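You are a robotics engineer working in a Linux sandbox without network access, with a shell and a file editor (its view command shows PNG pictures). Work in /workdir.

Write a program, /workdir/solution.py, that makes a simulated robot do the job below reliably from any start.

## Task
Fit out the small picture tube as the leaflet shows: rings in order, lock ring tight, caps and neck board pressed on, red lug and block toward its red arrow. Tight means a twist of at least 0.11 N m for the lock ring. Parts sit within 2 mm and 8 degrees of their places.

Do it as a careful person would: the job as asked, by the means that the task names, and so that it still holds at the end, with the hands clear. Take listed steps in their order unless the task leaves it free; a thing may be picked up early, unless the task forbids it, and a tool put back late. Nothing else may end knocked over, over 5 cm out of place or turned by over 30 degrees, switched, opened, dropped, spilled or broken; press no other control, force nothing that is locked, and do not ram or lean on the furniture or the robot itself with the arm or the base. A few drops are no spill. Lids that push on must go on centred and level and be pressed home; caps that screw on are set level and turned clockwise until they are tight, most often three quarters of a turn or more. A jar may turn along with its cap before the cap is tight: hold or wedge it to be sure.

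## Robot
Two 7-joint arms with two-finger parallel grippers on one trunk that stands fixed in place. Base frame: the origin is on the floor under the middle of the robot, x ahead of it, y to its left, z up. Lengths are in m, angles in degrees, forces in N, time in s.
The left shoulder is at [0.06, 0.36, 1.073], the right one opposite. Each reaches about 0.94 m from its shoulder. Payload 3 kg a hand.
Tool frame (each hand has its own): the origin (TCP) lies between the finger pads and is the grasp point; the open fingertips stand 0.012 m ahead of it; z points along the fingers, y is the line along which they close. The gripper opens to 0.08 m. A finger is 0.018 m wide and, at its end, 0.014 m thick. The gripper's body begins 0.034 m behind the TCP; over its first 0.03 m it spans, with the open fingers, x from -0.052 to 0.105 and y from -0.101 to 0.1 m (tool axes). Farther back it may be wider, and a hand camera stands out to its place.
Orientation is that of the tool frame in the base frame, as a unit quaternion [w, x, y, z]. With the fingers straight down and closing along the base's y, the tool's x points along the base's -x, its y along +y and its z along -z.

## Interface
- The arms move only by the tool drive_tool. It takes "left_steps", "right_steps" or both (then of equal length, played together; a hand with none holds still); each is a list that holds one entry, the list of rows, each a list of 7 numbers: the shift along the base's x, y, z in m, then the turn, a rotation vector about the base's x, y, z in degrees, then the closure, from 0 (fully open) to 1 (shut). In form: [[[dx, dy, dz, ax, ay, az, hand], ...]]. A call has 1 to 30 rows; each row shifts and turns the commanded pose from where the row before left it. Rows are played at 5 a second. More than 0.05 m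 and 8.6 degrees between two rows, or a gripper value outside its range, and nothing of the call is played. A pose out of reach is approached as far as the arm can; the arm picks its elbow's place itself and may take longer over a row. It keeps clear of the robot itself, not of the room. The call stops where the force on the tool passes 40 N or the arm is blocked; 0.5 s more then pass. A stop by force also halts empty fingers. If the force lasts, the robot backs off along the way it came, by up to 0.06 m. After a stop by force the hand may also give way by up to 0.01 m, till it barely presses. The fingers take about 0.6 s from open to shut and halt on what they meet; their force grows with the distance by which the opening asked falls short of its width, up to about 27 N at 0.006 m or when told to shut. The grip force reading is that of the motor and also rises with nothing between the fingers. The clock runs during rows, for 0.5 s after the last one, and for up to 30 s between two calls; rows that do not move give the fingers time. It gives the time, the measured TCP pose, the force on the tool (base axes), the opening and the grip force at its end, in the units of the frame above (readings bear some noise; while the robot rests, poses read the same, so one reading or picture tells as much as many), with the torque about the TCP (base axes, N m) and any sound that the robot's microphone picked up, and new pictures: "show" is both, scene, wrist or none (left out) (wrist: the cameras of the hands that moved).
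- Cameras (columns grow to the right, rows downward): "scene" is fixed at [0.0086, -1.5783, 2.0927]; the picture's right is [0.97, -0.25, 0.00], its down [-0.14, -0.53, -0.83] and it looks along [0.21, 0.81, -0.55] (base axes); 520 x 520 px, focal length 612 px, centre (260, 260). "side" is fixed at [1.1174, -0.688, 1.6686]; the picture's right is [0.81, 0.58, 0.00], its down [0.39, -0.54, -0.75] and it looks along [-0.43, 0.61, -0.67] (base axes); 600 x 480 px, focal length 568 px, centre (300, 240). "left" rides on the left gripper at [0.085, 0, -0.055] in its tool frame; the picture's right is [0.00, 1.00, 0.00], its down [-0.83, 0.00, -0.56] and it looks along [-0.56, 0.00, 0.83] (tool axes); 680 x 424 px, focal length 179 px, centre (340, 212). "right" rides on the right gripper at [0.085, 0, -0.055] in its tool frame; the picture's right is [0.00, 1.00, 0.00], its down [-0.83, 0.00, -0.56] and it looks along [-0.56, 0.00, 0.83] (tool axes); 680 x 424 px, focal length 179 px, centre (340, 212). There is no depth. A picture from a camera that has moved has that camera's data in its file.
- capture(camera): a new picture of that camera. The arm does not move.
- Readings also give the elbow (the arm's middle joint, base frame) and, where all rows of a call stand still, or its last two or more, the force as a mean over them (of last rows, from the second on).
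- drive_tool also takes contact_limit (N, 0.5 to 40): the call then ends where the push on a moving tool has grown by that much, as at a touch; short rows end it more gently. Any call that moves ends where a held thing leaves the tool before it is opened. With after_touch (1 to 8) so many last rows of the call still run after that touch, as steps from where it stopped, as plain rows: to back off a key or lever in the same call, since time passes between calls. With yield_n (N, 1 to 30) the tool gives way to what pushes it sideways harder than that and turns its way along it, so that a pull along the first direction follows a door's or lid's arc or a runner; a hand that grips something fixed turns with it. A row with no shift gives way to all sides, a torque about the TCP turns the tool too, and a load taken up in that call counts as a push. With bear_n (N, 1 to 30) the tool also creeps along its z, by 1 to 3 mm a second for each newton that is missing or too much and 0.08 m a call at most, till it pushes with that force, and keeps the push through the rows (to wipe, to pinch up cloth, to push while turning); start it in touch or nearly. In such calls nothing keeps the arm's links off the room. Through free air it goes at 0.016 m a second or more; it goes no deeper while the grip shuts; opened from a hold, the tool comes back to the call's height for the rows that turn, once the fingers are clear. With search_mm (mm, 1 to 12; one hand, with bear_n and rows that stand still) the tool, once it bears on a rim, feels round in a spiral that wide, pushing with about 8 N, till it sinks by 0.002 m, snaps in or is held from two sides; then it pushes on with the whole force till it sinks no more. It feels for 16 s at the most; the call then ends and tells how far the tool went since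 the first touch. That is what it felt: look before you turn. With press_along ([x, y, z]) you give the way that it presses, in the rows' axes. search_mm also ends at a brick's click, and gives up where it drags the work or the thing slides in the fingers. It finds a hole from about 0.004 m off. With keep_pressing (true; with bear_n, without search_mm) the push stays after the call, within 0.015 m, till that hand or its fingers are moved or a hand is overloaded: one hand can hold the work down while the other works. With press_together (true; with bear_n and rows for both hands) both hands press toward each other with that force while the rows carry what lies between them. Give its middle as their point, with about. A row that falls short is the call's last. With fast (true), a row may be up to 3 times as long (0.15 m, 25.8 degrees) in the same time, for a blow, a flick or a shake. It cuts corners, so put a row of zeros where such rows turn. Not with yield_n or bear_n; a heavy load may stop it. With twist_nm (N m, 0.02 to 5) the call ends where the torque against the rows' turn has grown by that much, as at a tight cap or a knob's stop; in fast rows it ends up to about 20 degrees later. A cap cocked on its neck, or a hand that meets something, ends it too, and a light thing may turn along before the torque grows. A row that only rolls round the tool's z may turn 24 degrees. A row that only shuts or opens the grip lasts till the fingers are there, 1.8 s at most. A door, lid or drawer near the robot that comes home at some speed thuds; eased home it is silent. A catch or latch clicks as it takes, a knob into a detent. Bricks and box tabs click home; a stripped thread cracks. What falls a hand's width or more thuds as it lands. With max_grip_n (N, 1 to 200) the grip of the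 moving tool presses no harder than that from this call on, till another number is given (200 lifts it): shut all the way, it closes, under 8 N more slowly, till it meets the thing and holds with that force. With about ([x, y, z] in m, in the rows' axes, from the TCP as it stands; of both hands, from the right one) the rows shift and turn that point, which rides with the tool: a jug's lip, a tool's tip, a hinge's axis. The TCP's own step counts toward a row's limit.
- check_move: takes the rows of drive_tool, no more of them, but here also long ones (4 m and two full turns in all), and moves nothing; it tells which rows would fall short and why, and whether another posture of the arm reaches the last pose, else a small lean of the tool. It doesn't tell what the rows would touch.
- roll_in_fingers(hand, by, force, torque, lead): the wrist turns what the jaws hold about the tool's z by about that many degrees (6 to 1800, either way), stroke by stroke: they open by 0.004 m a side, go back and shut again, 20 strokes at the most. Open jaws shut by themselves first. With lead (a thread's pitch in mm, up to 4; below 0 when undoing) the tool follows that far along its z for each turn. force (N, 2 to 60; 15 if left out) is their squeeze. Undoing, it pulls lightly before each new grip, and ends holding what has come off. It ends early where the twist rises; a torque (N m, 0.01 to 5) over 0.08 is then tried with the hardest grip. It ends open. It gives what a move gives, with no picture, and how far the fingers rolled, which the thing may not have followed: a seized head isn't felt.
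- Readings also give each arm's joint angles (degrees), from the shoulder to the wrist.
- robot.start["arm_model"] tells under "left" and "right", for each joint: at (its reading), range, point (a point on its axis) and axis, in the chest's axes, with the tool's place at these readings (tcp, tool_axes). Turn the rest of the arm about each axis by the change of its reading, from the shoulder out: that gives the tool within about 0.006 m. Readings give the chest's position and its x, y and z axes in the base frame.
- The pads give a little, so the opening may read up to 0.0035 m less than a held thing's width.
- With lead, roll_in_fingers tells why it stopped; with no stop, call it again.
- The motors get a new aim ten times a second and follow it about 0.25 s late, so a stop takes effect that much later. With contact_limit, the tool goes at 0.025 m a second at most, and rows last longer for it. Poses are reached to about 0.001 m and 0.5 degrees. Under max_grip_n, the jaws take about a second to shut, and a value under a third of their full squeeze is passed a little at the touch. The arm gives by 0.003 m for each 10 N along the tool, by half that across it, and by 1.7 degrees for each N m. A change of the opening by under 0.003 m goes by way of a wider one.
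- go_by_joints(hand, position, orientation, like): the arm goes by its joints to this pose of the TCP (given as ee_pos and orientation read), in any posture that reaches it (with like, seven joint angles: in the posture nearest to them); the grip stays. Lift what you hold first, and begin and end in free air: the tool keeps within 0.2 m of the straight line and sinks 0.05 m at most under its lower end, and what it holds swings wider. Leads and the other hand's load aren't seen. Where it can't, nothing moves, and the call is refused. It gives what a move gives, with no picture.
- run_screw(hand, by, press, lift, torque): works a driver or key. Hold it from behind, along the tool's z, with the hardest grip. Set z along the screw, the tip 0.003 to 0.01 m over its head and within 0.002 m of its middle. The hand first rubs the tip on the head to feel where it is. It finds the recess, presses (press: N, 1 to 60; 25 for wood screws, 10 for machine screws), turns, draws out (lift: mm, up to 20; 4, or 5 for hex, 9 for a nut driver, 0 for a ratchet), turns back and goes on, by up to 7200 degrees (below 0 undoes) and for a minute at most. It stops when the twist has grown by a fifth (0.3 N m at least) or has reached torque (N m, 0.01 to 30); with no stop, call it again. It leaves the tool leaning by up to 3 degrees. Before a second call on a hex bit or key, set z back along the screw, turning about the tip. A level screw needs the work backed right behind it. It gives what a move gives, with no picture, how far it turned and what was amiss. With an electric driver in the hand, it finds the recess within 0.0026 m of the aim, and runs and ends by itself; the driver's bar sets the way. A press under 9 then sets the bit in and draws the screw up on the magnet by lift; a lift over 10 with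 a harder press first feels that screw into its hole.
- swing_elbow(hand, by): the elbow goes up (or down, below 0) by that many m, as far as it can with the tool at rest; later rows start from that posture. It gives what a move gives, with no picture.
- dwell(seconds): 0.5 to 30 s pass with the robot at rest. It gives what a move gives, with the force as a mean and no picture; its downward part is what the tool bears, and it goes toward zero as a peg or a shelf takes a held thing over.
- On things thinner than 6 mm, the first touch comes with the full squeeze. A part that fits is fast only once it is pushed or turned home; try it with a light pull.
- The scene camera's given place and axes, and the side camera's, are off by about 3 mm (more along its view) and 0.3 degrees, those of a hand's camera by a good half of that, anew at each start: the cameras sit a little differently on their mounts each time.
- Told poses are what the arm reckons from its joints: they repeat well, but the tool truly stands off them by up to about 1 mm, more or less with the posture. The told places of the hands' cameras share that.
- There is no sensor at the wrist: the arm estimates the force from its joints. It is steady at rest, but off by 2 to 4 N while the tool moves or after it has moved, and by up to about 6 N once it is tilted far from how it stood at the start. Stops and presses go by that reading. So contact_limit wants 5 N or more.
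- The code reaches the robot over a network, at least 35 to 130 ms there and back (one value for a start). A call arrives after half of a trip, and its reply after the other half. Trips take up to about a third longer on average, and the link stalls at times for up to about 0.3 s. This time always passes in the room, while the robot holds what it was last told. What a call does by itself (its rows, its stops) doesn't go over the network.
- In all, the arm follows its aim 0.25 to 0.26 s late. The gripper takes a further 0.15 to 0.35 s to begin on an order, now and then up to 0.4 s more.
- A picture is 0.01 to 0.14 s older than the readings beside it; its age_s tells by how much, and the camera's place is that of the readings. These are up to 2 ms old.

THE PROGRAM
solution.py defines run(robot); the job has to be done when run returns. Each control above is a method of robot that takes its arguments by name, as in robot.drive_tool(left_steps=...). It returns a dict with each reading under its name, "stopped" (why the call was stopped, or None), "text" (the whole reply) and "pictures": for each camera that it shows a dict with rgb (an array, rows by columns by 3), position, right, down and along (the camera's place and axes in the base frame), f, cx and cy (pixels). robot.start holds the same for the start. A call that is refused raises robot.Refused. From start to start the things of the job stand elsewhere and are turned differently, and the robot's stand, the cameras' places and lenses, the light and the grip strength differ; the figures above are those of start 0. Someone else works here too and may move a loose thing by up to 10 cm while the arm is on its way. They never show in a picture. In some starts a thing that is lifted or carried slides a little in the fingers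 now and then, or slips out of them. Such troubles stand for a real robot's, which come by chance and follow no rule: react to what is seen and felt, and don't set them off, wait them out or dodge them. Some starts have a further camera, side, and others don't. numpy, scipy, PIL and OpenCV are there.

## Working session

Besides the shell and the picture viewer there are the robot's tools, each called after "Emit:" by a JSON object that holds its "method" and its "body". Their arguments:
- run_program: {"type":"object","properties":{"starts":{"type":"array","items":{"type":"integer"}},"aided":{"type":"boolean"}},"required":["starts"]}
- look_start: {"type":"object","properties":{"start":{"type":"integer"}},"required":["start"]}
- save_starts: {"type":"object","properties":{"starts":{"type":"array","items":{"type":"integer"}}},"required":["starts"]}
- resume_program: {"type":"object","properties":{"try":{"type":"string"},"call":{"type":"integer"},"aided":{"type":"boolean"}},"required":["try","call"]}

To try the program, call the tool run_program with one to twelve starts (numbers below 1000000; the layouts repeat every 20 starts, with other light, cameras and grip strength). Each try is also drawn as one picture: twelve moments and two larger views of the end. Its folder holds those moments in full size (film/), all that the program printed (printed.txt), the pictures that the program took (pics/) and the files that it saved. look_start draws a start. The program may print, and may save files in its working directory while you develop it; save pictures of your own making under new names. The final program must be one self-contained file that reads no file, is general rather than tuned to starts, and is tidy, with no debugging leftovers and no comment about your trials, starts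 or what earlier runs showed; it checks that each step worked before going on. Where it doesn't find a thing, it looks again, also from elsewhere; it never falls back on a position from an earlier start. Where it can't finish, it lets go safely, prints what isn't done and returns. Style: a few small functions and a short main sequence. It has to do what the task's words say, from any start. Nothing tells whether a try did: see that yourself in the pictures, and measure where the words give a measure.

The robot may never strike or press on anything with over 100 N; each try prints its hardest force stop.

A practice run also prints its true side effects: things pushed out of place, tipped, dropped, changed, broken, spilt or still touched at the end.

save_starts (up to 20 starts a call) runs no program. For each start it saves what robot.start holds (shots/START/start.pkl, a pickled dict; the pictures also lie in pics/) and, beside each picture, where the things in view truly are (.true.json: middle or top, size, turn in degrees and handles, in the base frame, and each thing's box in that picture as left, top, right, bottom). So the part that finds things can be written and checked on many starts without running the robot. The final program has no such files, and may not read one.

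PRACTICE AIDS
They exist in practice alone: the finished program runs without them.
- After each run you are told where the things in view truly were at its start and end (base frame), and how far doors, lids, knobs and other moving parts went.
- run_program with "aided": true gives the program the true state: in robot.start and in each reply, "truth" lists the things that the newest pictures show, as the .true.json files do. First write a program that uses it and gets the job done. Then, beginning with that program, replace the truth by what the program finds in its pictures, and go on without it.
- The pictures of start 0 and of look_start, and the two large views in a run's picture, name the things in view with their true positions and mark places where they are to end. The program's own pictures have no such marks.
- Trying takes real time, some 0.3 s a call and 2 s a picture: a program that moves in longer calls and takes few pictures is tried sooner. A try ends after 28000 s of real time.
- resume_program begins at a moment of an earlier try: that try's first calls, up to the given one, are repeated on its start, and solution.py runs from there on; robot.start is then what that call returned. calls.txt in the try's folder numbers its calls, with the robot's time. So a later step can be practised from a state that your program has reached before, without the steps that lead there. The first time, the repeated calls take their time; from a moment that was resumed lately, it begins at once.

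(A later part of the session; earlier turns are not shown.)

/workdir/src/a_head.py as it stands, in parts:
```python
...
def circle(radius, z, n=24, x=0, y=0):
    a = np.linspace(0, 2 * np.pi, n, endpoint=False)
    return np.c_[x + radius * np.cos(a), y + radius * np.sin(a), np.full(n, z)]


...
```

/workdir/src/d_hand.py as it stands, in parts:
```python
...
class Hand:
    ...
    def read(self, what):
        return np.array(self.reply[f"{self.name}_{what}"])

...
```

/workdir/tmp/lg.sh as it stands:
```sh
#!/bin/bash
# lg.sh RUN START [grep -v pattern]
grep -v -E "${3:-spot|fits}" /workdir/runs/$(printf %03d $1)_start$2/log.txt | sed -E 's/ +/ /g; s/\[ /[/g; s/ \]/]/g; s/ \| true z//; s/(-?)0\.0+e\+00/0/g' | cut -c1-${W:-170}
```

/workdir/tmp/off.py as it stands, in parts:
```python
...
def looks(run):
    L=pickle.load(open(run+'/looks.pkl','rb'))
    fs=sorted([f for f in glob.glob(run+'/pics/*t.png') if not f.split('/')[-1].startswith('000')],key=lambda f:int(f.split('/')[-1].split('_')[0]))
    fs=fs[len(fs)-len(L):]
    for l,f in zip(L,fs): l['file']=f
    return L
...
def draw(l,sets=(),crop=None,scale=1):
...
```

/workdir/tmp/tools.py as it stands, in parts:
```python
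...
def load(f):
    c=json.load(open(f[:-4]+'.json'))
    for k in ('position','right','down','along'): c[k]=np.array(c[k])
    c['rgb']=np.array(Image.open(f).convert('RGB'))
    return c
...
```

```bash
cd /workdir; cat dev/e7.py dev/e8.py dev/e9.py; ls runs | head -20; for r in runs/01[0-2]*; do echo "## $r"; head -c 2500 $r/printed.txt; done
```

```text
def run(robot):
    a=Arm(robot,'right'); l=Arm(robot,'left')
    T=np.array([0.5375,0.1345,0]); loc=np.array([-0.004,0,0.008])
    l.go([0.42,0.42,1.2],(-60,30))
    def arc(h0,h1,z0,z1,th=45,**k):
        n=int(np.ceil(abs(h1-h0)/6)); rows=[]; p=a.cp; R=a.cR
        for i in range(1,n+1):
            g=hi(h0+(h1-h0)*i/n,th); q=at(T+[0,0,z0+(z1-z0)*i/n],g,loc); S=tool(*g)
            rows.append(list(q-p)+list((S*R.inv()).as_rotvec(degrees=True))+[a.grip]); p=q;R=S
        return a.drive(rows,**k)
    def ringz(): return (a.p+a.R.apply(loc))[2]
    z=ringz()
    h=50
    for s in range(12):
        for j in range(3):
            z=ringz()
            arc(h,h-30,z-0.0015,z-0.0018); h-=30; a.still(3)
            brief(a,'s%d z %.4f'%(s,ringz()))
        a.look(); a.tell('lock','yoke')
        z=ringz()
        a.go(at(T+[0,0,z],hi(h,45),loc)); a.shut(0.3)
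        arc(h,50,z+0.001,z+0.001); h=50
        fine(a,at(T+[0,0,z+0.0002],hi(h,45),loc),hi(h,45),1)
        a.shut(1)
def run(robot):
    a=Arm(robot,'right'); l=Arm(robot,'left')
    print(robot.start['right_joint angles'],robot.start['right_elbow'])
    T=np.array([0.535,0.134,0]); loc=np.array([-0.004,0,0.008])
    def arc(h0,h1,z0,z1,th=45,**k):
        n=int(np.ceil(abs(h1-h0)/6)); rows=[]; p=a.cp; R=a.cR
        for i in range(1,n+1):
            g=hi(h0+(h1-h0)*i/n,th); q=at(T+[0,0,z0+(z1-z0)*i/n],g,loc); S=tool(*g)
            rows.append(list(q-p)+list((S*R.inv()).as_rotvec(degrees=True))+[a.grip]); p=q;R=S
        return a.drive(rows,**k)
    def ringz(): return (a.p+a.R.apply(loc))[2]
    a.shut(0.3)
    h=a.ang()[0]-180; print(h)
    arc(h,100,1.113,1.113); h=100
    for s in range(3):
        fine(a,at(T+[0,0,1.1125],hi(h,45),loc),hi(h,45),1)
        a.shut(1); a.still(); brief(a,'shut')
        z=1.1125-0.008
        a.up(-0.008)
        for j in range(6):
            arc(h,h-15,z,z); h-=15; a.still(3)
            brief(a,'s%d z %.4f'%(s,ringz())); 
            if j%2: a.look(); a.tell('lock','yoke')
        print(a.last['right_joint angles'])
        a.up(0.008); a.shut(0.3)
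        arc(h,100,1.113,1.113); h=100
def run(robot):
    a=Arm(robot,'right'); l=Arm(robot,'left')
    T=np.array([0.5345,0.134,0]); loc=np.array([-0.004,0,0.008])
    def arc(h0,h1,z0,z1,th=45,**k):
        n=int(np.ceil(abs(h1-h0)/6)); rows=[]; p=a.cp; R=a.cR
        for i in range(1,n+1):
            g=hi(h0+(h1-h0)*i/n,th); q=at(T+[0,0,z0+(z1-z0)*i/n],g,loc); S=tool(*g)
            rows.append(list(q-p)+list((S*R.inv()).as_rotvec(degrees=True))+[a.grip]); p=q;R=S
        return a.drive(rows,**k)
    def yaw(n): return [t['yaw'] for t in a.truth if n in t['name']][0]
    def rd(tag):
        r=robot.dwell(seconds=1.0); a.look()
        print(tag,'t',r['clock'],'LF',r['left_ft_force'],'LT',r['left_ft_torque'],'RF',r['right_ft_force'],'RT',r['right_ft_torque'],'yoke',yaw('yoke'),'lock',yaw('lock'),'rel',(yaw('lock')-yaw('yoke')+180)%360-180,[x for x in r['text'].split('\n') if 'heard' in x])
    Z=1.1125
    a.shut(0.3); h=a.ang()[0]-180
    arc(h,92,Z,Z); h=92
    fine(a,at(T+[0,0,Z],hi(h,45),loc),hi(h,45),1); a.shut(1); rd('grip')
    for i in range(3):
        arc(h,h-28,Z,Z); h-=28; rd('free')
    a.shut(0.3); arc(h,85,Z,Z); h=85
    lug=yaw('yoke')-90
    d=rz(lug).apply([1,0,0]); head=(lug+180+180)%360-180
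    print('lug',lug,head)
    l.go(T+d*0.16+[0,0,1.15],(head,55),grip=0.72)
    l.go(T+d*0.09+[0,0,1.045],(head,55),contact_limit=8); l.look()
    l.go(T+d*0.067+[0,0,1.030],(head,55),contact_limit=6); l.look()
    l.shut(1); brief(l,'lug'); l.look()
    fine(a,at(T+[0,0,Z],hi(h,45),loc),hi(h,45),1); a.shut(1); rd('base'); rd('base'); rd('base')
    for s in range(3):
        for i in range(6):
            r=arc(h,h-10,Z,Z); h-=10; rd('turn')
        l.look()
        a.shut(0.3); rd('open'); arc(h,85,Z,Z); h=85
        fine(a,at(T+[0,0,Z],hi(h,45),loc),hi(h,45),1); a.shut(1); rd('shut')
    l.tell('tube','ring','yoke')
002_start1
003_start2
004_start2
005_start2
006_start2
007_start2
008_start2
009_start2
010_start2
011_start2
012_start2
013_start15
013_start2
013_start3
013_start9
016_start0
016_start1
016_start11
016_start15
016_start16
## runs/010_start2
s0 z 1.1187 t 483.3 p [0.5356, 0.1327, 1.1272] [200.1 -45.3   0.3] F [5.3, 1.2, 18.7] T [-0.13, -0.33, -0.14] gap 0.0417
  >> ['right hand out of reach, approached as far as the arm can: row 4 (row 4: joint 1 at its end (1 is at the shoulder); short by 0.0 m and 6.0 degrees)']
s0 z 1.1183 t 485.9 p [0.5347, 0.1332, 1.1268] [184.2 -45.2   0.3] F [2.6, -1.2, 14.9] T [-0.33, -0.25, -0.02] gap 0.0417
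  >> ['right hand out of reach, approached as far as the arm can: row 1 (row 1: joint 1 at its end (1 is at the shoulder); short by 0.0 m and 6.0 degrees)']
s0 z 1.1183 t 487.8 p [0.5346, 0.1332, 1.1268] [184.2 -45.2   0.3] F [2.9, -1.3, 15.2] T [-0.33, -0.25, -0.04] gap 0.0417
    small yoke [0.532, 0.134, 1.069] -87.0 0 [1.022, 1.117]
    lock ring [0.537, 0.134, 1.115] -116.0 0 [1.109, 1.121]
s1 z 1.1177 t 500.8 p [0.5355, 0.1312, 1.1262] [243.7 -45.4  -0.2] F [2.5, 2.5, 13.3] T [-0.19, -0.48, -0.25] gap 0.0417
s1 z 1.1179 t 503.5 p [0.5345, 0.1319, 1.1264] [213.7 -45.6  -0.2] F [2.8, 0.2, 16.9] T [-0.29, -0.23, -0.17] gap 0.0417
s1 z 1.1180 t 506.2 p [0.5344, 0.1334, 1.1265] [183.6 -45.1  -0.2] F [0.7, -1.1, 16.9] T [-0.19, -0.34, -0.14] gap 0.0417
    small yoke [0.531, 0.134, 1.069] -90.0 0 [1.021, 1.117]
    lock ring [0.536, 0.134, 1.114] 153.0 0 [1.109, 1.12]
s2 z 1.1176 t 518.8 p [0.5354, 0.1316, 1.1261] [243.9 -45.5  -0.3] F [3.4, 5.3, 14.9] T [-0.17, -0.39, -0.29] gap 0.0417
s2 z 1.1176 t 521.5 p [0.5348, 0.1322, 1.1261] [213.5 -45.3  -0.2] F [3.4, 3.1, 18.3] T [-0.31, -0.15, -0.22] gap 0.0417
s2 z 1.1178 t 524.2 p [0.5346, 0.1335, 1.1263] [183.6 -45.   -0.4] F [3.1, -1.3, 17.5] T [-0.3, -0.35, -0.05] gap 0.0417
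    small yoke [0.531, 0.134, 1.069] -91.0 0 [1.021, 1.117]
    lock ring [0.535, 0.134, 1.114] 62.0 0 [1.108, 1.12]
s3 z 1.1167 t 536.7 p [0.5352, 0.1315, 1.1252] [243.9 -45.4  -0.4] F [3.1, 4.4, 14.4] T [-0.04, -0.38, -0.32] gap 0.0417
s3 z 1.1167 t 539.4 p [0.5343, 0.132, 1.1252] [213.5 -45.6  -0.4] F [4.1, 0.8, 18.2] T [-0.12, -0.37, -0.08] gap 0.0417
s3 z 1.1169 t 542.2 p [0.5344, 0.1335, 1.1254] [183.8 -45.   -0.4] F [1.4, -0.3, 19.5] T [-0.36, -0.17, -0.36] gap 0.0417
    small yoke [0.53, 0.134, 1.069] -92.0 0 [1.021, 1.117]
    lock ring [0.535, 0.134, 1.113] -27.0 0 [1.108, 1.119]
s4 z 1.1153 t 554.3 p [0.535, 0.1313, 1.1238] [243.7 -45.7  -0.4] F [2.6, 4.3, 17.1] T [-0.09, -0.31, -0.06] gap 0.042
s4 z 1.1156 t 557.0 p [0.5342, 0.1319, 1.1241] [213.8 -45.3  -0.3] F [3.5, 0.1, 19.4] T [0.0, -0.57, -0.19] gap 0.042
s4 z 1.1157 t 559.8 p## runs/011_start2
[152.9, -83.5, -78.8, 105.0, -67.5, 56.0, -198.2] [0.3749, -0.4301, 1.1249]
94.23701558759603
  >> ['right hand out of reach, approached as far as the arm can: row 2 (row 2: joint 2, 7 at its end (1 is at the shoulder); short by 0.001 m and 8.0 degrees)']
  >> ['right hand out of reach, approached as far as the arm can: row 1 (row 1: joint 2, 7 at its end (1 is at the shoulder); short by 0.001 m and 8.0 degrees)']
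shut t 702.9 p [0.5354, 0.1315, 1.1213] [-73.9 -44.8  -0.6] F [0.2, -1.1, 0.9] T [-0.3, -0.32, -0.21] gap 0.0408
s0 z 1.1124 t 706.0 p [0.5349, 0.131, 1.1209] [271.8 -45.5   0.1] F [6.1, 3.2, 12.4] T [-0.2, -0.24, -0.16] gap 0.0408
s0 z 1.1126 t 708.5 p [0.5342, 0.131, 1.1211] [256.7 -45.2  -0.1] F [6.6, 2.0, 13.2] T [-0.13, -0.31, -0.19] gap 0.0408
    small yoke [0.53, 0.134, 1.069] -93.0 0 [1.021, 1.117]
    lock ring [0.534, 0.134, 1.109] -56.0 0 [1.103, 1.115]
s0 z 1.1123 t 711.0 p [0.5337, 0.1311, 1.1208] [242.  -45.4   0.1] F [7.6, 0.2, 14.6] T [-0.12, -0.1, -0.23] gap 0.0408
s0 z 1.1125 t 713.3 p [0.5332, 0.1315, 1.121] [226.9 -45.2  -0.1] F [7.9, -0.6, 14.5] T [-0.29, -0.4, -0.26] gap 0.0408
    small yoke [0.53, 0.134, 1.069] -97.0 0 [1.022, 1.117]
    lock ring [0.534, 0.134, 1.109] -86.0 0 [1.104, 1.115]
s0 z 1.1127 t 715.7 p [0.5329, 0.1321, 1.1212] [211.7 -45.2  -0.3] F [7.8, -1.2, 15.8] T [-0.18, -0.4, -0.19] gap 0.0408
s0 z 1.1125 t 718.0 p [0.5326, 0.1327, 1.121] [196.9 -45.   -0.3] F [6.6, -0.1, 17.2] T [-0.18, -0.3, -0.32] gap 0.0408
    small yoke [0.53, 0.137, 1.069] -125.0 0 [1.021, 1.117]
    lock ring [0.534, 0.134, 1.109] -116.0 0 [1.103, 1.115]
[157.5, -52.7, -85.7, 110.5, -98.5, 68.9, -98.2]
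  >> ['right hand out of reach, approached as far as the arm can: row 1 (row 1: joint 2, 7 at its end (1 is at the shoulder); short by 0.001 m and 8.0 degrees)']
  >> ['right hand out of reach, approached as far as the arm can: row 1 (row 1: joint 2, 7 at its end (1 is at the shoulder); short by 0.001 m and 8.0 degrees)']
shut t 730.2 p [0.5352, 0.1312, 1.1223] [-73.9 -44.3  -1. ] F [-0.6, -1.8, 0.6] T [-0.09, -0.49, -0.26] gap 0.0405
s1 z 1.1135 t 733.3 p [0.5345, 0.1305, 1.122] [272.1 -45.1  -0.6] F [7.2, 0.8, 15.7] T [-0.05, -0.28, -0.11] gap 0.0405
s1 z 1.1137 t 735.7 p [0.5338, 0.1305, 1.1222] [257.  -45.2  -0.4] F [6.6, 0.2, 14.8] T [-0.17, -0.32, -0.2] gap 0.0405
    small yoke [0.532, 0.138, 1.069] -154.0 0 [1.021, 1.117]
    lock ring [0.534, 0.134, 1.109] -146.0 0 [1.103, 1.115]
s1 z 1.1137 t 738.1 p [0.533, 0.1306, 1.1222## runs/012_start2
grip t 702.1 LF [1.5, 0.7, 0.0] LT [0.01, -0.19, -0.05] RF [-0.2, -1.4, 0.0] RT [-0.23, -0.33, -0.2] yoke -92.0 lock -26.0 rel 66.0 []
free t 705.3 LF [0.5, 0.6, -0.8] LT [-0.11, -0.18, 0.04] RF [0.9, -0.7, 1.7] RT [-0.35, -0.23, -0.26] yoke -94.0 lock -53.0 rel 41.0 []
free t 708.6 LF [-0.1, -0.1, -1.3] LT [-0.13, -0.24, 0.03] RF [2.6, 1.1, 1.1] RT [-0.04, -0.11, -0.23] yoke -102.0 lock -81.0 rel 21.0 []
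free t 711.8 LF [0.7, 1.9, -0.8] LT [-0.36, -0.25, 0.15] RF [2.2, 1.7, 0.9] RT [0.0, -0.29, -0.16] yoke -126.0 lock -109.0 rel 17.0 []
lug -216.0 -36.0
lug t 726.9 p [0.4808, 0.1736, 1.0306] [-36.3  54.9   0.3] F [0.6, 0.9, -2.1] T [-0.11, -0.32, -0.09] gap 0.0114
base t 732.1 LF [0.6, 1.3, -2.4] LT [-0.24, -0.4, -0.04] RF [-2.6, -0.5, 0.3] RT [-0.02, -0.41, -0.17] yoke -126.0 lock -109.0 rel 17.0 []
base t 733.8 LF [0.7, 1.0, -2.4] LT [-0.24, -0.38, -0.02] RF [-2.2, -0.5, 0.5] RT [-0.04, -0.4, -0.13] yoke -126.0 lock -109.0 rel 17.0 []
base t 735.4 LF [0.4, 0.9, -2.1] LT [-0.21, -0.36, 0.04] RF [-2.6, -0.5, 0.3] RT [-0.02, -0.44, -0.16] yoke -126.0 lock -109.0 rel 17.0 []
turn t 738.0 LF [1.8, 1.1, -0.8] LT [-0.07, -0.4, 0.11] RF [1.5, 2.0, 0.7] RT [-0.27, -0.34, -0.16] yoke -126.0 lock -119.0 rel 7.0 []
turn t 740.6 LF [4.9, 2.2, -0.7] LT [0.18, -0.26, 0.06] RF [1.9, 0.0, 0.7] RT [-0.15, -0.27, -0.11] yoke -128.0 lock -128.0 rel 0.0 []
turn t 743.2 LF [6.1, 5.7, -1.1] LT [-0.01, -0.26, 0.0] RF [0.7, -1.9, 1.7] RT [-0.35, -0.17, 0.19] yoke -130.0 lock -138.0 rel -8.0 []
turn t 746.0 LF [7.5, 8.6, -0.4] LT [-0.12, -0.27, -0.28] RF [0.7, -2.7, 0.7] RT [-0.06, -0.2, 0.43] yoke -133.0 lock -144.0 rel -11.0 []
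turn t 748.6 LF [5.0, 8.1, -0.7] LT [-0.14, -0.42, -0.23] RF [3.1, -0.2, 1.1] RT [-0.26, -0.18, 0.41] yoke -133.0 lock -146.0 rel -13.0 []
turn t 751.2 LF [2.3, 5.1, -0.1] LT [-0.09, -0.31, -0.35] RF [7.8, 1.5, 1.6] RT [-0.27, -0.23, 0.09] yoke -132.0 lock -146.0 rel -14.0 []
open t 754.7 LF [-0.5, 1.9, 0.7] LT [-0.07, -0.2, -0.25] RF [-1.3, 1.2, 0.7] RT [-0.23, -0.1, -0.21] yoke -130.0 lock -144.0 rel -14.0 []
shut t 762.3 LF [-1.3, 1.5, 0.9] LT [-0.01, -0.31, -0.27] RF [-4.0, 2.7, 0.3] RT [-0.3, -0.21, -0.26] yoke -130.0 lock -143.0 rel -13.0 []
turn t 764.9 LF [5.3, 3.6, 1.1] LT [-0.06, -0.43, -0.32] RF [-1.4, 4.2, 2.2] RT [-0.31, -0.15, 0.38] yoke -133.0 lock -147.0 rel -14.0 []
turn t 767.5 LF [9.4, 6.8, 1.1] LT [-0.03, -0.39, -0.29] RF [-4.7, -0.4, 0.8] RT [-0.09, -0.11, 0.59] yoke -137.0 lock -153.0 rel -16.0 []
turn t 770.1 LF [4.6, 2.2, 0.8] LT
```

```bash
cd /workdir; ls runs/012_start2/pics | grep left.png | tail -8; cat > tmp/v4.py <<'E'
exec(open('/workdir/tmp/off.py').read())
ims=[]
fs=sorted(glob.glob('runs/012_start2/pics/*left.png'))[-6:-3]
for f in fs:
    ims.append(Image.open(f).crop((230,120,450,340)).resize((500,500),Image.BICUBIC))
for s in (0,2,15):
    L=looks('runs/017_start%d'%s)
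    l=[l for l in L if l['tag']=='board' and l['gap']<0.05][0]
    t=[t for t in l['truth'] if 'tube' in t['name']]
    c=np.r_[t[0]['centre'][:2],1.162]
    ims.append(draw(l,[circle(0.00775,1.162,24,*c[:2]),circle(0.011,1.145,24,*c[:2])],(c,62),500/124))
o=Image.new('RGB',(1500,1000))
for i,im in enumerate(ims): o.paste(im,(i%3*500,i//3*500))
o.save('tmp/v.png')
E
python3 tmp/v4.py
```

```text
643_left.png
645_left.png
647_left.png
676_left.png
705_left.png
733_left.png
```

View /workdir/tmp/v.png

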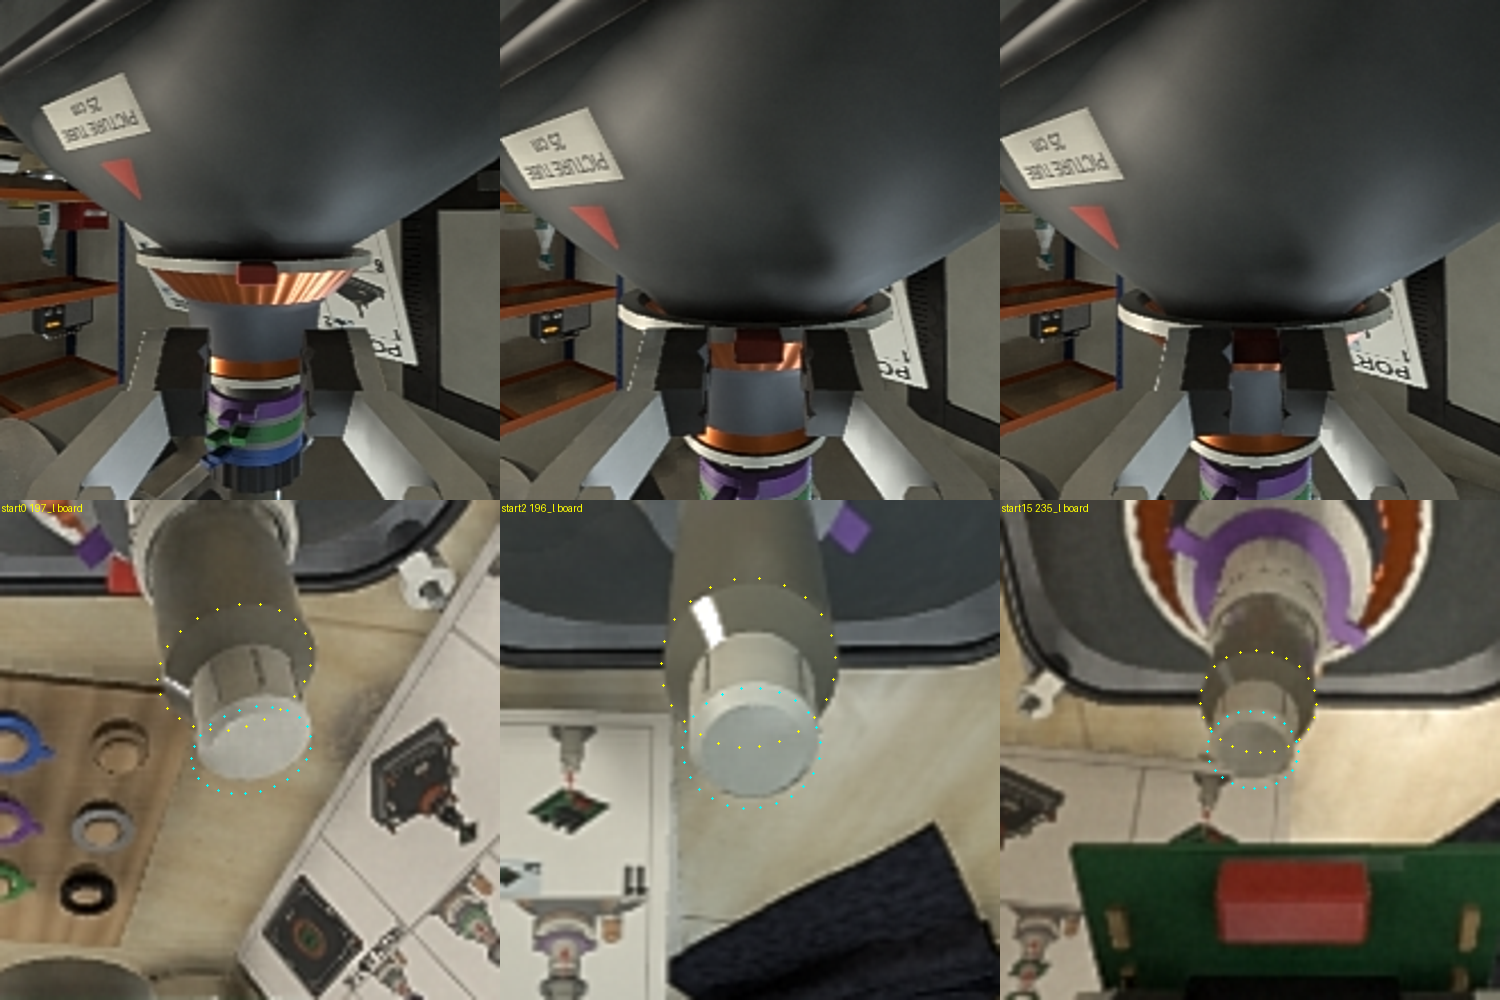

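```bash
cd /workdir; W=150 tmp/lg.sh 17 9 'fits' | grep -E "board|tube|yoke|coil" | head -20; cat > tmp/v5.py <<'E'
exec(open('/workdir/tmp/off.py').read())
L=looks('runs/017_start9')
ims=[draw(l) for l in L[3:9]]
for t in L[3]['truth']: print(t['name'],t['centre'],t['yaw'],t['tilt'])
o=Image.new('RGB',(1360,424*3))
for i,im in enumerate(ims): o.paste(im,(i%2*680,i//2*424))
o.save('tmp/v.png')
E
python3 tmp/v5.py | grep -v ring
```

```text
[3 9] spot tube [0.7742 0.2203 0.9 -90. 0.] 0.90 err [1.2 1.3] yaw -1.0 1.031 tilt 0
[5 12] tube tube [0.7712 0.2179 0.9 -89.4688 0.] 0.34 err [-1.8 -1.1] yaw -0.5 1.031 tilt 0
[14 36] spot yoke [0.6754 0.579 0.908 0. 0.] 0.35 err [3.4 -2.] yaw -83.0 0.955 tilt 0
[14 36] spot coil [0.6668 0.5378 0.908 83. 0.] 0.55 err [-1.2 -1.2] yaw 0.0 0.920 tilt 0
[14 36] spot board [0.6204 0.5692 0.908 120.9375 0.] 0.05 
[16 44] spot board [0.6081 0.8623 0.908 88.125 0.] 0.08 
[18 48] spot board [0.9706 0.1906 0.908 -60.9375 0.] 0.08 
[20 54] spot board [0.3923 0.9185 0.908 55.3125 0.] 0.05 
[22 59] spot board [0.5957 0.2135 0.908 150. 0.] 0.08 
[22 59] TROUBLE survey not found: board
[27 71] spot tube [0.7735 0.2205 0.9 -90.375 0.] 0.89 err [0.5 1.5] yaw -1.4 1.031 tilt 0
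[29 73] tube tube [0.7714 0.2181 0.9 -89.7188 0.] 0.34 err [-1.6 -0.9] yaw -0.7 1.031 tilt 0
[37 94] spot yoke [0.6753 0.5797 0.908 0. 0.] 0.41 err [3.3 -1.3] yaw -83.0 0.955 tilt 0
[37 94] spot coil [0.6669 0.538 0.908 83. 0.] 0.55 err [-1.1 -1.] yaw 0.0 0.920 tilt 0
[37 94] spot board [0.6164 0.5809 0.908 83.4375 0.] 0.05 
[39 100] spot board [0.5993 0.8602 0.908 102.1875 0.] 0.08 
[41 105] spot board [0.9328 0.175 0.908 105. 0.] 0.08 
[43 110] spot board [0.6971 0.5286 0.908 -158.4375 0.] 0.05 
[45 115] spot board [0.3739 1.0186 0.908 -103.125 0.] 0.07 
[45 115] TROUBLE survey not found: board
small picture tube [0.773, 0.219, 1.031] -89.0 0
degaussing coil [0.668, 0.539, 0.92] -97.0 0
small yoke [0.672, 0.581, 0.955] -97.0 0
push-on cap [0.65, -0.283, 0.908] -151.0 0
push-on cap [0.559, -0.11, 0.908] 154.0 0
push-on cap [0.706, -0.276, 0.908] -72.0 0
push-on cap [0.551, -0.25, 0.908] -152.0 0
```

View /workdir/tmp/v.png

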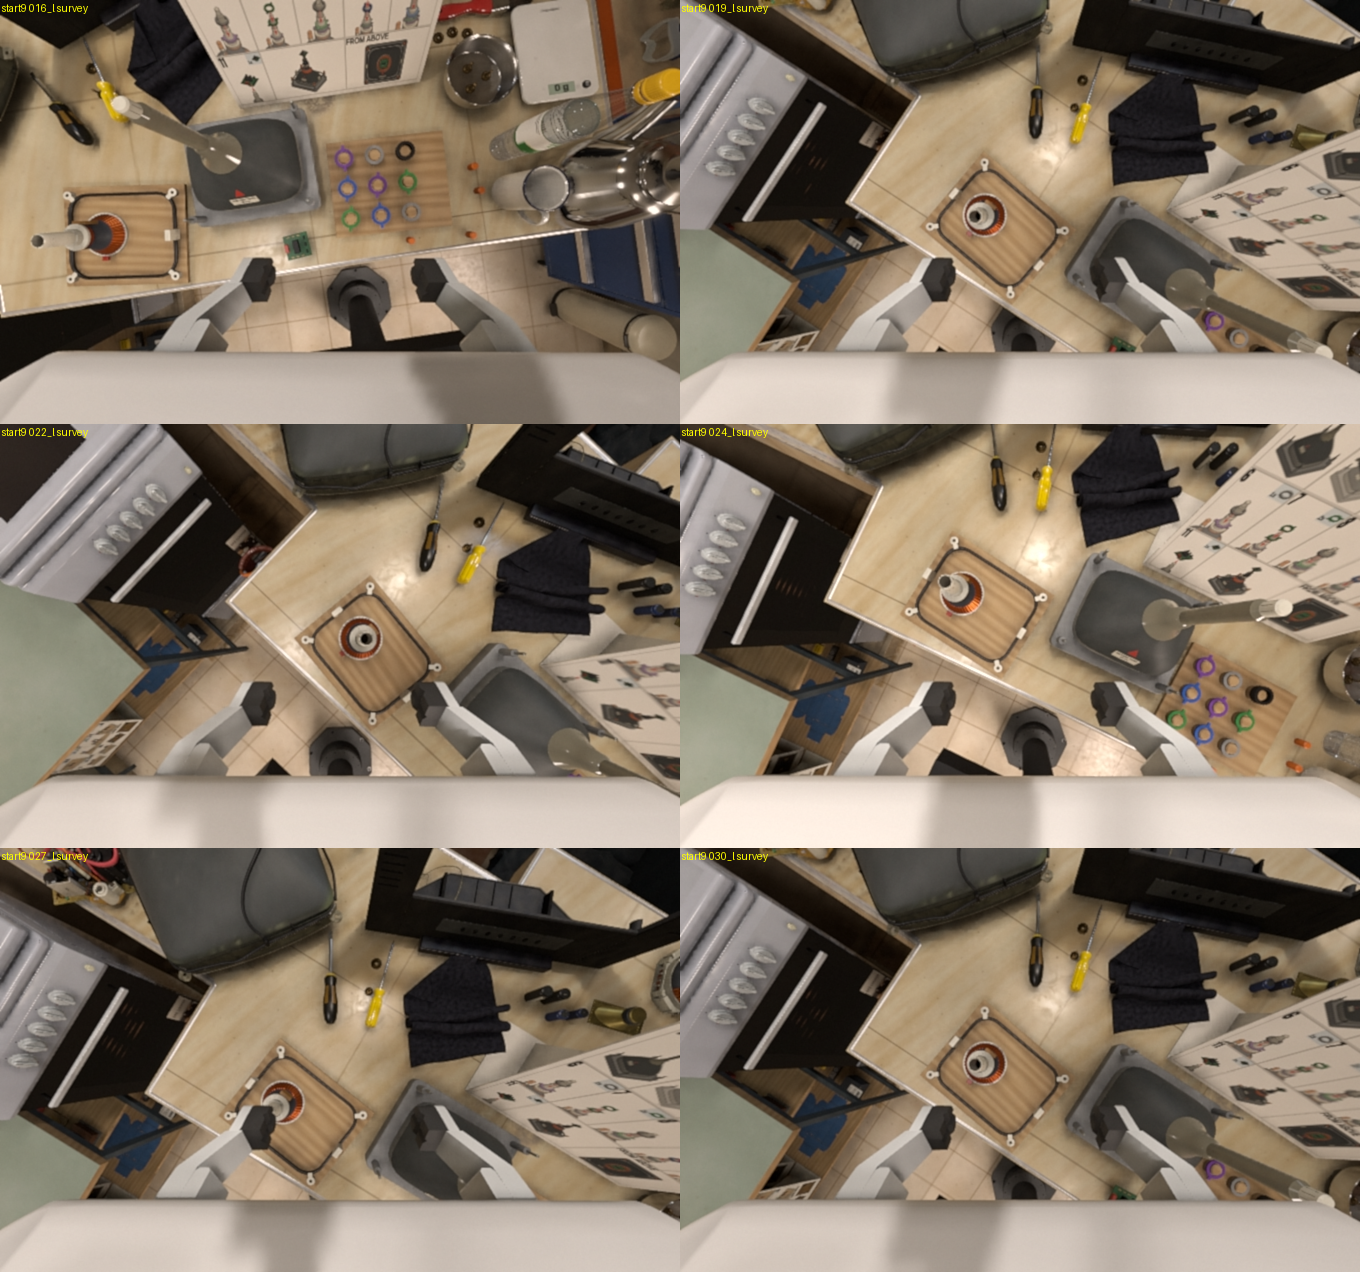

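```bash
cd /workdir; cat > tmp/v6.py <<'E'
exec(open('/workdir/tmp/off.py').read())
ims=[]
for s in (1,7,16):
    L=looks('runs/016_start%d'%s); n=0
    for l in L:
        for t in l['truth']:
            if 'cap' in t['name'] and t['tilt']>30:
                c=load(l['file']); p=np.array(t['centre']); d=np.linalg.norm(c['position']-p)
                if d<0.26:
                    v=c['position']-p
                    print(s,l['file'][-13:],p,t['yaw'],t['tilt'],v)
                    ims.append(draw(l,[],(p,int(0.03*179/d)+4),125/(int(0.03*179/d)+4)))
o=Image.new('RGB',(1500,750))
for i,im in enumerate(ims[:18]): o.paste(im,(i%6*250,i//6*250))
o.save('tmp/v.png')
E
python3 tmp/v6.py | head -18; grep -n "def look" -A6 dev/base.py
```

```text
1 023_right.png [ 0.625 -0.159  0.908] 99.0 87 [ 0.0422 -0.0332  0.1217]
1 025_right.png [ 0.625 -0.159  0.908] 99.0 87 [ 0.1028 -0.0325  0.0818]
1 029_right.png [ 0.625 -0.159  0.908] 99.0 87 [-0.0361  0.1024  0.1874]
1 032_right.png [ 0.625 -0.159  0.908] 99.0 87 [0.0062 0.146  0.1471]
1 036_right.png [ 0.625 -0.159  0.908] 99.0 87 [-0.1365  0.0037  0.1442]
1 038_right.png [ 0.625 -0.159  0.908] 99.0 87 [-0.0769  0.004   0.1048]
1 047_right.png [ 0.625 -0.159  0.908] 99.0 87 [0.1034 0.0571 0.1957]
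1 049_right.png [ 0.625 -0.159  0.908] 99.0 87 [0.1459 0.0994 0.1554]
7 017_right.png [ 0.753 -0.177  0.908] 45.0 87 [-0.1802 -0.035   0.1815]
7 019_right.png [ 0.753 -0.177  0.908] 45.0 87 [-0.12   -0.0347  0.1405]
7 022_right.png [ 0.754 -0.013  0.908] -93.0 90 [-0.1088 -0.0777  0.1223]
7 022_right.png [ 0.753 -0.177  0.908] 45.0 87 [-0.1078  0.0863  0.1223]
7 024_right.png [ 0.754 -0.013  0.908] -93.0 90 [-0.0491 -0.0778  0.0827]
7 024_right.png [ 0.753 -0.177  0.908] 45.0 87 [-0.0481  0.0862  0.0827]
7 /035_left.png [ 0.754 -0.013  0.908] -93.0 90 [-0.1269  0.0888  0.1222]
7 /037_left.png [ 0.754 -0.013  0.908] -93.0 90 [-0.0846  0.0478  0.083 ]
7 /037_left.png [ 0.753 -0.177  0.908] 45.0 87 [-0.0836  0.2118  0.083 ]
7 044_right.png [ 0.754 -0.013  0.908] -93.0 90 [-0.1697 -0.0715  0.157 ]
47:    def look(s):
48-        r=s.r.capture(camera=s.n); s.truth=r.get('truth'); return r['pictures'][s.n]
49-    def tell(s,*names):
50-        for t in s.truth or []:
51-            if any(n in t['name'] for n in names): print('   ',t['name'],t['centre'],t['yaw'],t['tilt'],t['foot_top_z'])
52-SKIP=('clock','left_','right_','chest','left joints','right joints')
53-def brief(a,tag=''):
```

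View /workdir/tmp/v.png

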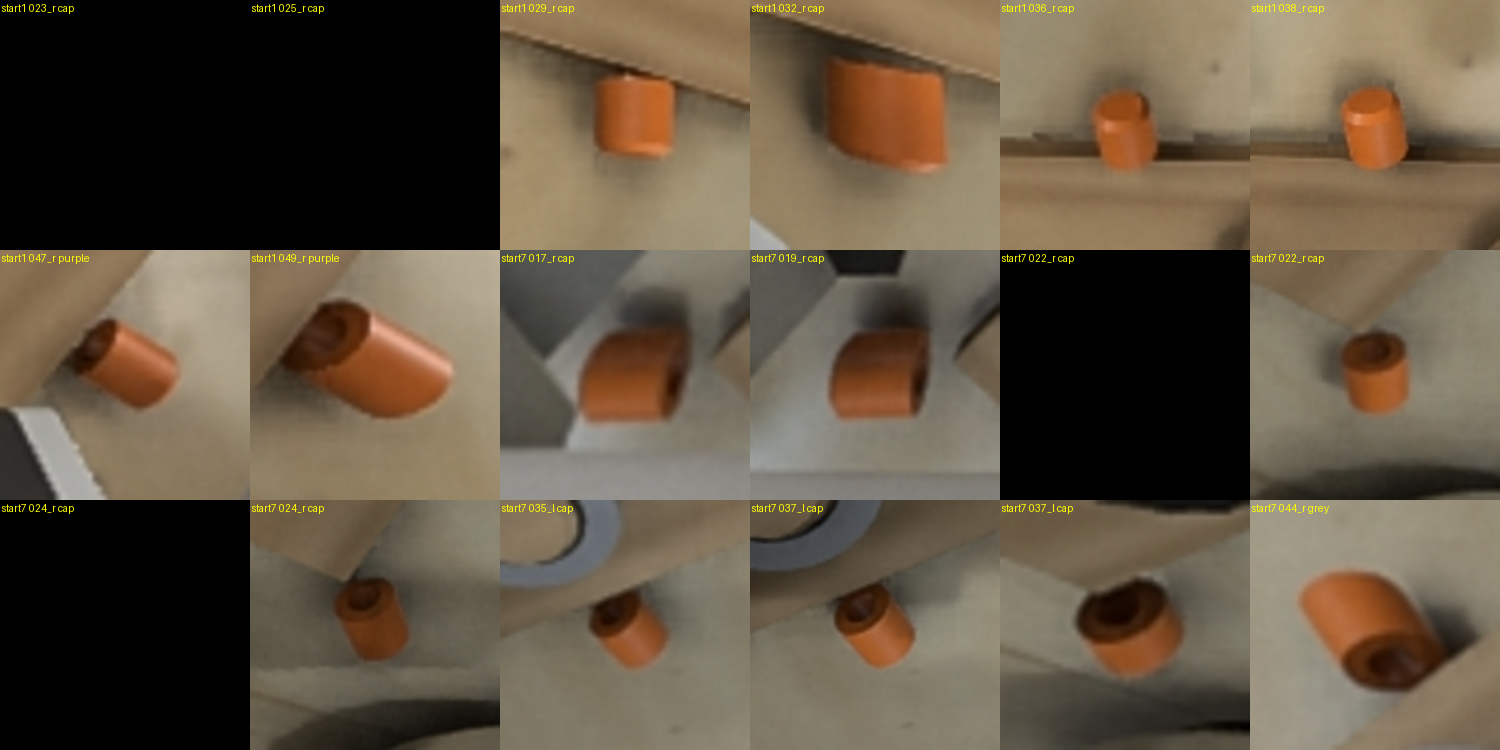

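```bash
cd /workdir; grep -n -B3 -A2 "out of reach" runs/017_start11/log.txt | sed -E 's/ +/ /g; s/.stops so far[^\x27]*., //' | cut -c1-330 | head -24; grep -h "coil seated\|coil in hand" runs/017_*/log.txt; grep -n "def drive" -A16 dev/base.py
```

```text
152-[128 289] fits ['0.900/0:0.45', '0.908/0:0.66']
153-[128 289] fine yoke [ 0.6819 0.5305 0.908 -89.0625 0. ] 0.69 err [ 5.9 -0.5] yaw 2.9 | true z 0.955 tilt 0
154-[128 289] way yoke left 0.8 [ 0.6819 0.5305 0.988 240.9375 -45. ] [ 0.6938 0.1875 1.102 417.375 -45. ]
155:[129 291] >> l ['left hand out of reach, approached as far as the arm can: row 2 (row 2: joint 1 at its end (1 is at the shoulder); short by 0.002 m and 6.0 degrees)', the hardest at 40 N'] [ 0.6799 0.5301 1.0287 80.9194 -44.0855] [-2.4 -0.9 1.1]
156:[129 291] TROUBLE yoke a pose was out of reach
157-[130 292] >> l [the hardest at 40 N'] [ 0.6799 0.5303 1.0292 80.5099 -44.4163] [-1.7 -0.9 0.1]
158:[131 293] >> l ['left hand out of reach, approached as far as the arm can: row 1 (row 1: joint 1 at its end (1 is at the shoulder); short by 0.023 m and 0.0 degrees)', the hardest at 40 N'] [ 0.6797 0.5283 1.0408 80.4245 -44.4036] [-3.2 0.5 1.3]
159:[131 293] TROUBLE in let_go a pose was out of reach
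160-[131 293] ===== yoke
161-[131 293] way yoke left 0.8 [ 0.6819 0.5305 0.988 240.9375 -45. ] [ 0.6938 0.1875 1.102 417.375 -45. ]
162:[132 294] >> l ['left hand out of reach, approached as far as the arm can: row 1 (row 1: joint 1 at its end (1 is at the shoulder); short by 0.002 m and 7.0 degrees)', the hardest at 40 N'] [ 0.6798 0.5286 1.0404 80.063 -44.4458] [-3.9 0.6 0.8]
163:[132 294] TROUBLE yoke a pose was out of reach
164-[133 295] >> l [the hardest at 40 N'] [ 0.6796 0.5272 1.0405 80.0676 -44.2285] [-2.6 1. 0.9]
165:[134 296] >> l ['left hand out of reach, approached as far as the arm can: row 1 (row 1: joint 1 at its end (1 is at the shoulder); short by 0.031 m and 0.0 degrees)', the hardest at 40 N'] [ 0.6793 0.5272 1.0426 80.0676 -44.2285] [-2.4 1.8 0.8]
166:[134 296] TROUBLE in let_go a pose was out of reach
167-[134 296] ===== purple
168-[134 296] way purple right 0.2 [ 0.7131 -0.0824 0.9269 135. -40. ] [ 0.6906 0.1859 1.1359 207.375 -40. ]
169:[135 297] >> l ['left hand out of reach, approached as far as the arm can: row 1 (row 1: joint 1 at its end (1 is at the shoulder); short by 0.029 m and 1.0 degrees)', the hardest at 40 N'] [ 0.6797 0.5243 1.0525 79.7239 -43.8372] [-3. 1.4 -0.2]
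170:[135 297] TROUBLE purple a pose was out of reach
171-[136 298] >> l [the hardest at 40 N'] [ 0.6798 0.5244 1.0527 79.185 -43.8338] [-2.2 1.9 0.4]
172:[137 299] >> l ['left hand out of reach, approached as far as the arm can: row 1 (row 1: joint 1 at its end (1 is at the shoulder); short by 0.032 m and 0.0 degrees)', the hardest at 40 N'] [ 0.6788 0.5234 1.0572 79.1172 -43.7933] [-2.2 1. 0.2]
173:[137 299] TROUBLE in let_go a pose was out of reach
174-[137 299] ===== purple
175-[137 299] way purple right 0.2 [ 0.7131 -0.0824 0.9269 135. -40. ] [ 0.6906 0.1859 1.1359 207.375 -40. ]
[24 55] coil in hand [  0.0016  -0.001    0.       0.6875 -10.6589] 0.22
[35 76] coil seated [ 0.0002 -0.0006  0.0001  0.1875  0.0625] 0.22528589
[23 52] coil in hand [  0.      -0.0013   0.0004  -0.4375 -11.7052] 0.30
[31 70] coil seated [ 0.0003  0.001  -0.0002 -0.25    0.3125] 0.2593838
[24 51] coil in hand [  0.0004  -0.0029   0.0012  -0.4062 -14.2018] 0.24
[33 70] coil seated [ 0.      0.0006 -0.0003  0.2812  0.1875] 0.1978085
[26 53] coil in hand [ 0.0017 -0.0002  0.0004 -0.875  -9.848 ] 0.27
[36 72] coil seated [-0.001  -0.0003  0.      0.375   0.    ] 0.21630676
[27 57] coil in hand [-0.0004 -0.     -0.0001  0.4062 -9.3551] 0.23
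[34 68] coil seated [-0.0001  0.0009 -0.0006 -0.3438 -0.0938] 0.14995547
25:    def drive(s,rows,**k):
26-        s.last=s.r.drive_tool(**{s.n+'_steps':[[list(map(float,r)) for r in rows]]},**k)
27-        for r in rows: s.cp=s.cp+np.array(r[:3]); s.cR=Rot.from_rotvec(r[3:6],degrees=True)*s.cR
28-        if s.last['stopped'] or set(k)-{'contact_limit','max_grip_n','show'}: s.sync()
29-        ex=[x[:160] for x in s.last["text"].split("\n") if not x.startswith(SKIP)]
30-        if ex: print("  >>",ex)
31-        return s.last
32-    def go(s,p,ang=None,step=0.04,turn=8,grip=None,**k):
33-        if grip is not None: s.grip=grip
34-        a0=s.ang(); a1=a0 if ang is None else np.array(list(ang)+[0]*(3-len(ang)),float)
35-        p=np.array(p,float); d=p-s.cp
36-        n=max(1,int(np.ceil(max(np.linalg.norm(d)/step,np.linalg.norm(a1-a0)/turn))))
37-        Rs=[s.cR]+[tool(*(a0+(a1-a0)*(i+1)/n)) for i in range(n)]
38-        rows=[list(d/n)+list((Rs[i+1]*Rs[i].inv()).as_rotvec(degrees=True))+[s.grip] for i in range(n)]
39-        while rows:
40-            r=s.drive(rows[:30],**k); rows=rows[30:]
41-            if r['stopped']: break
```

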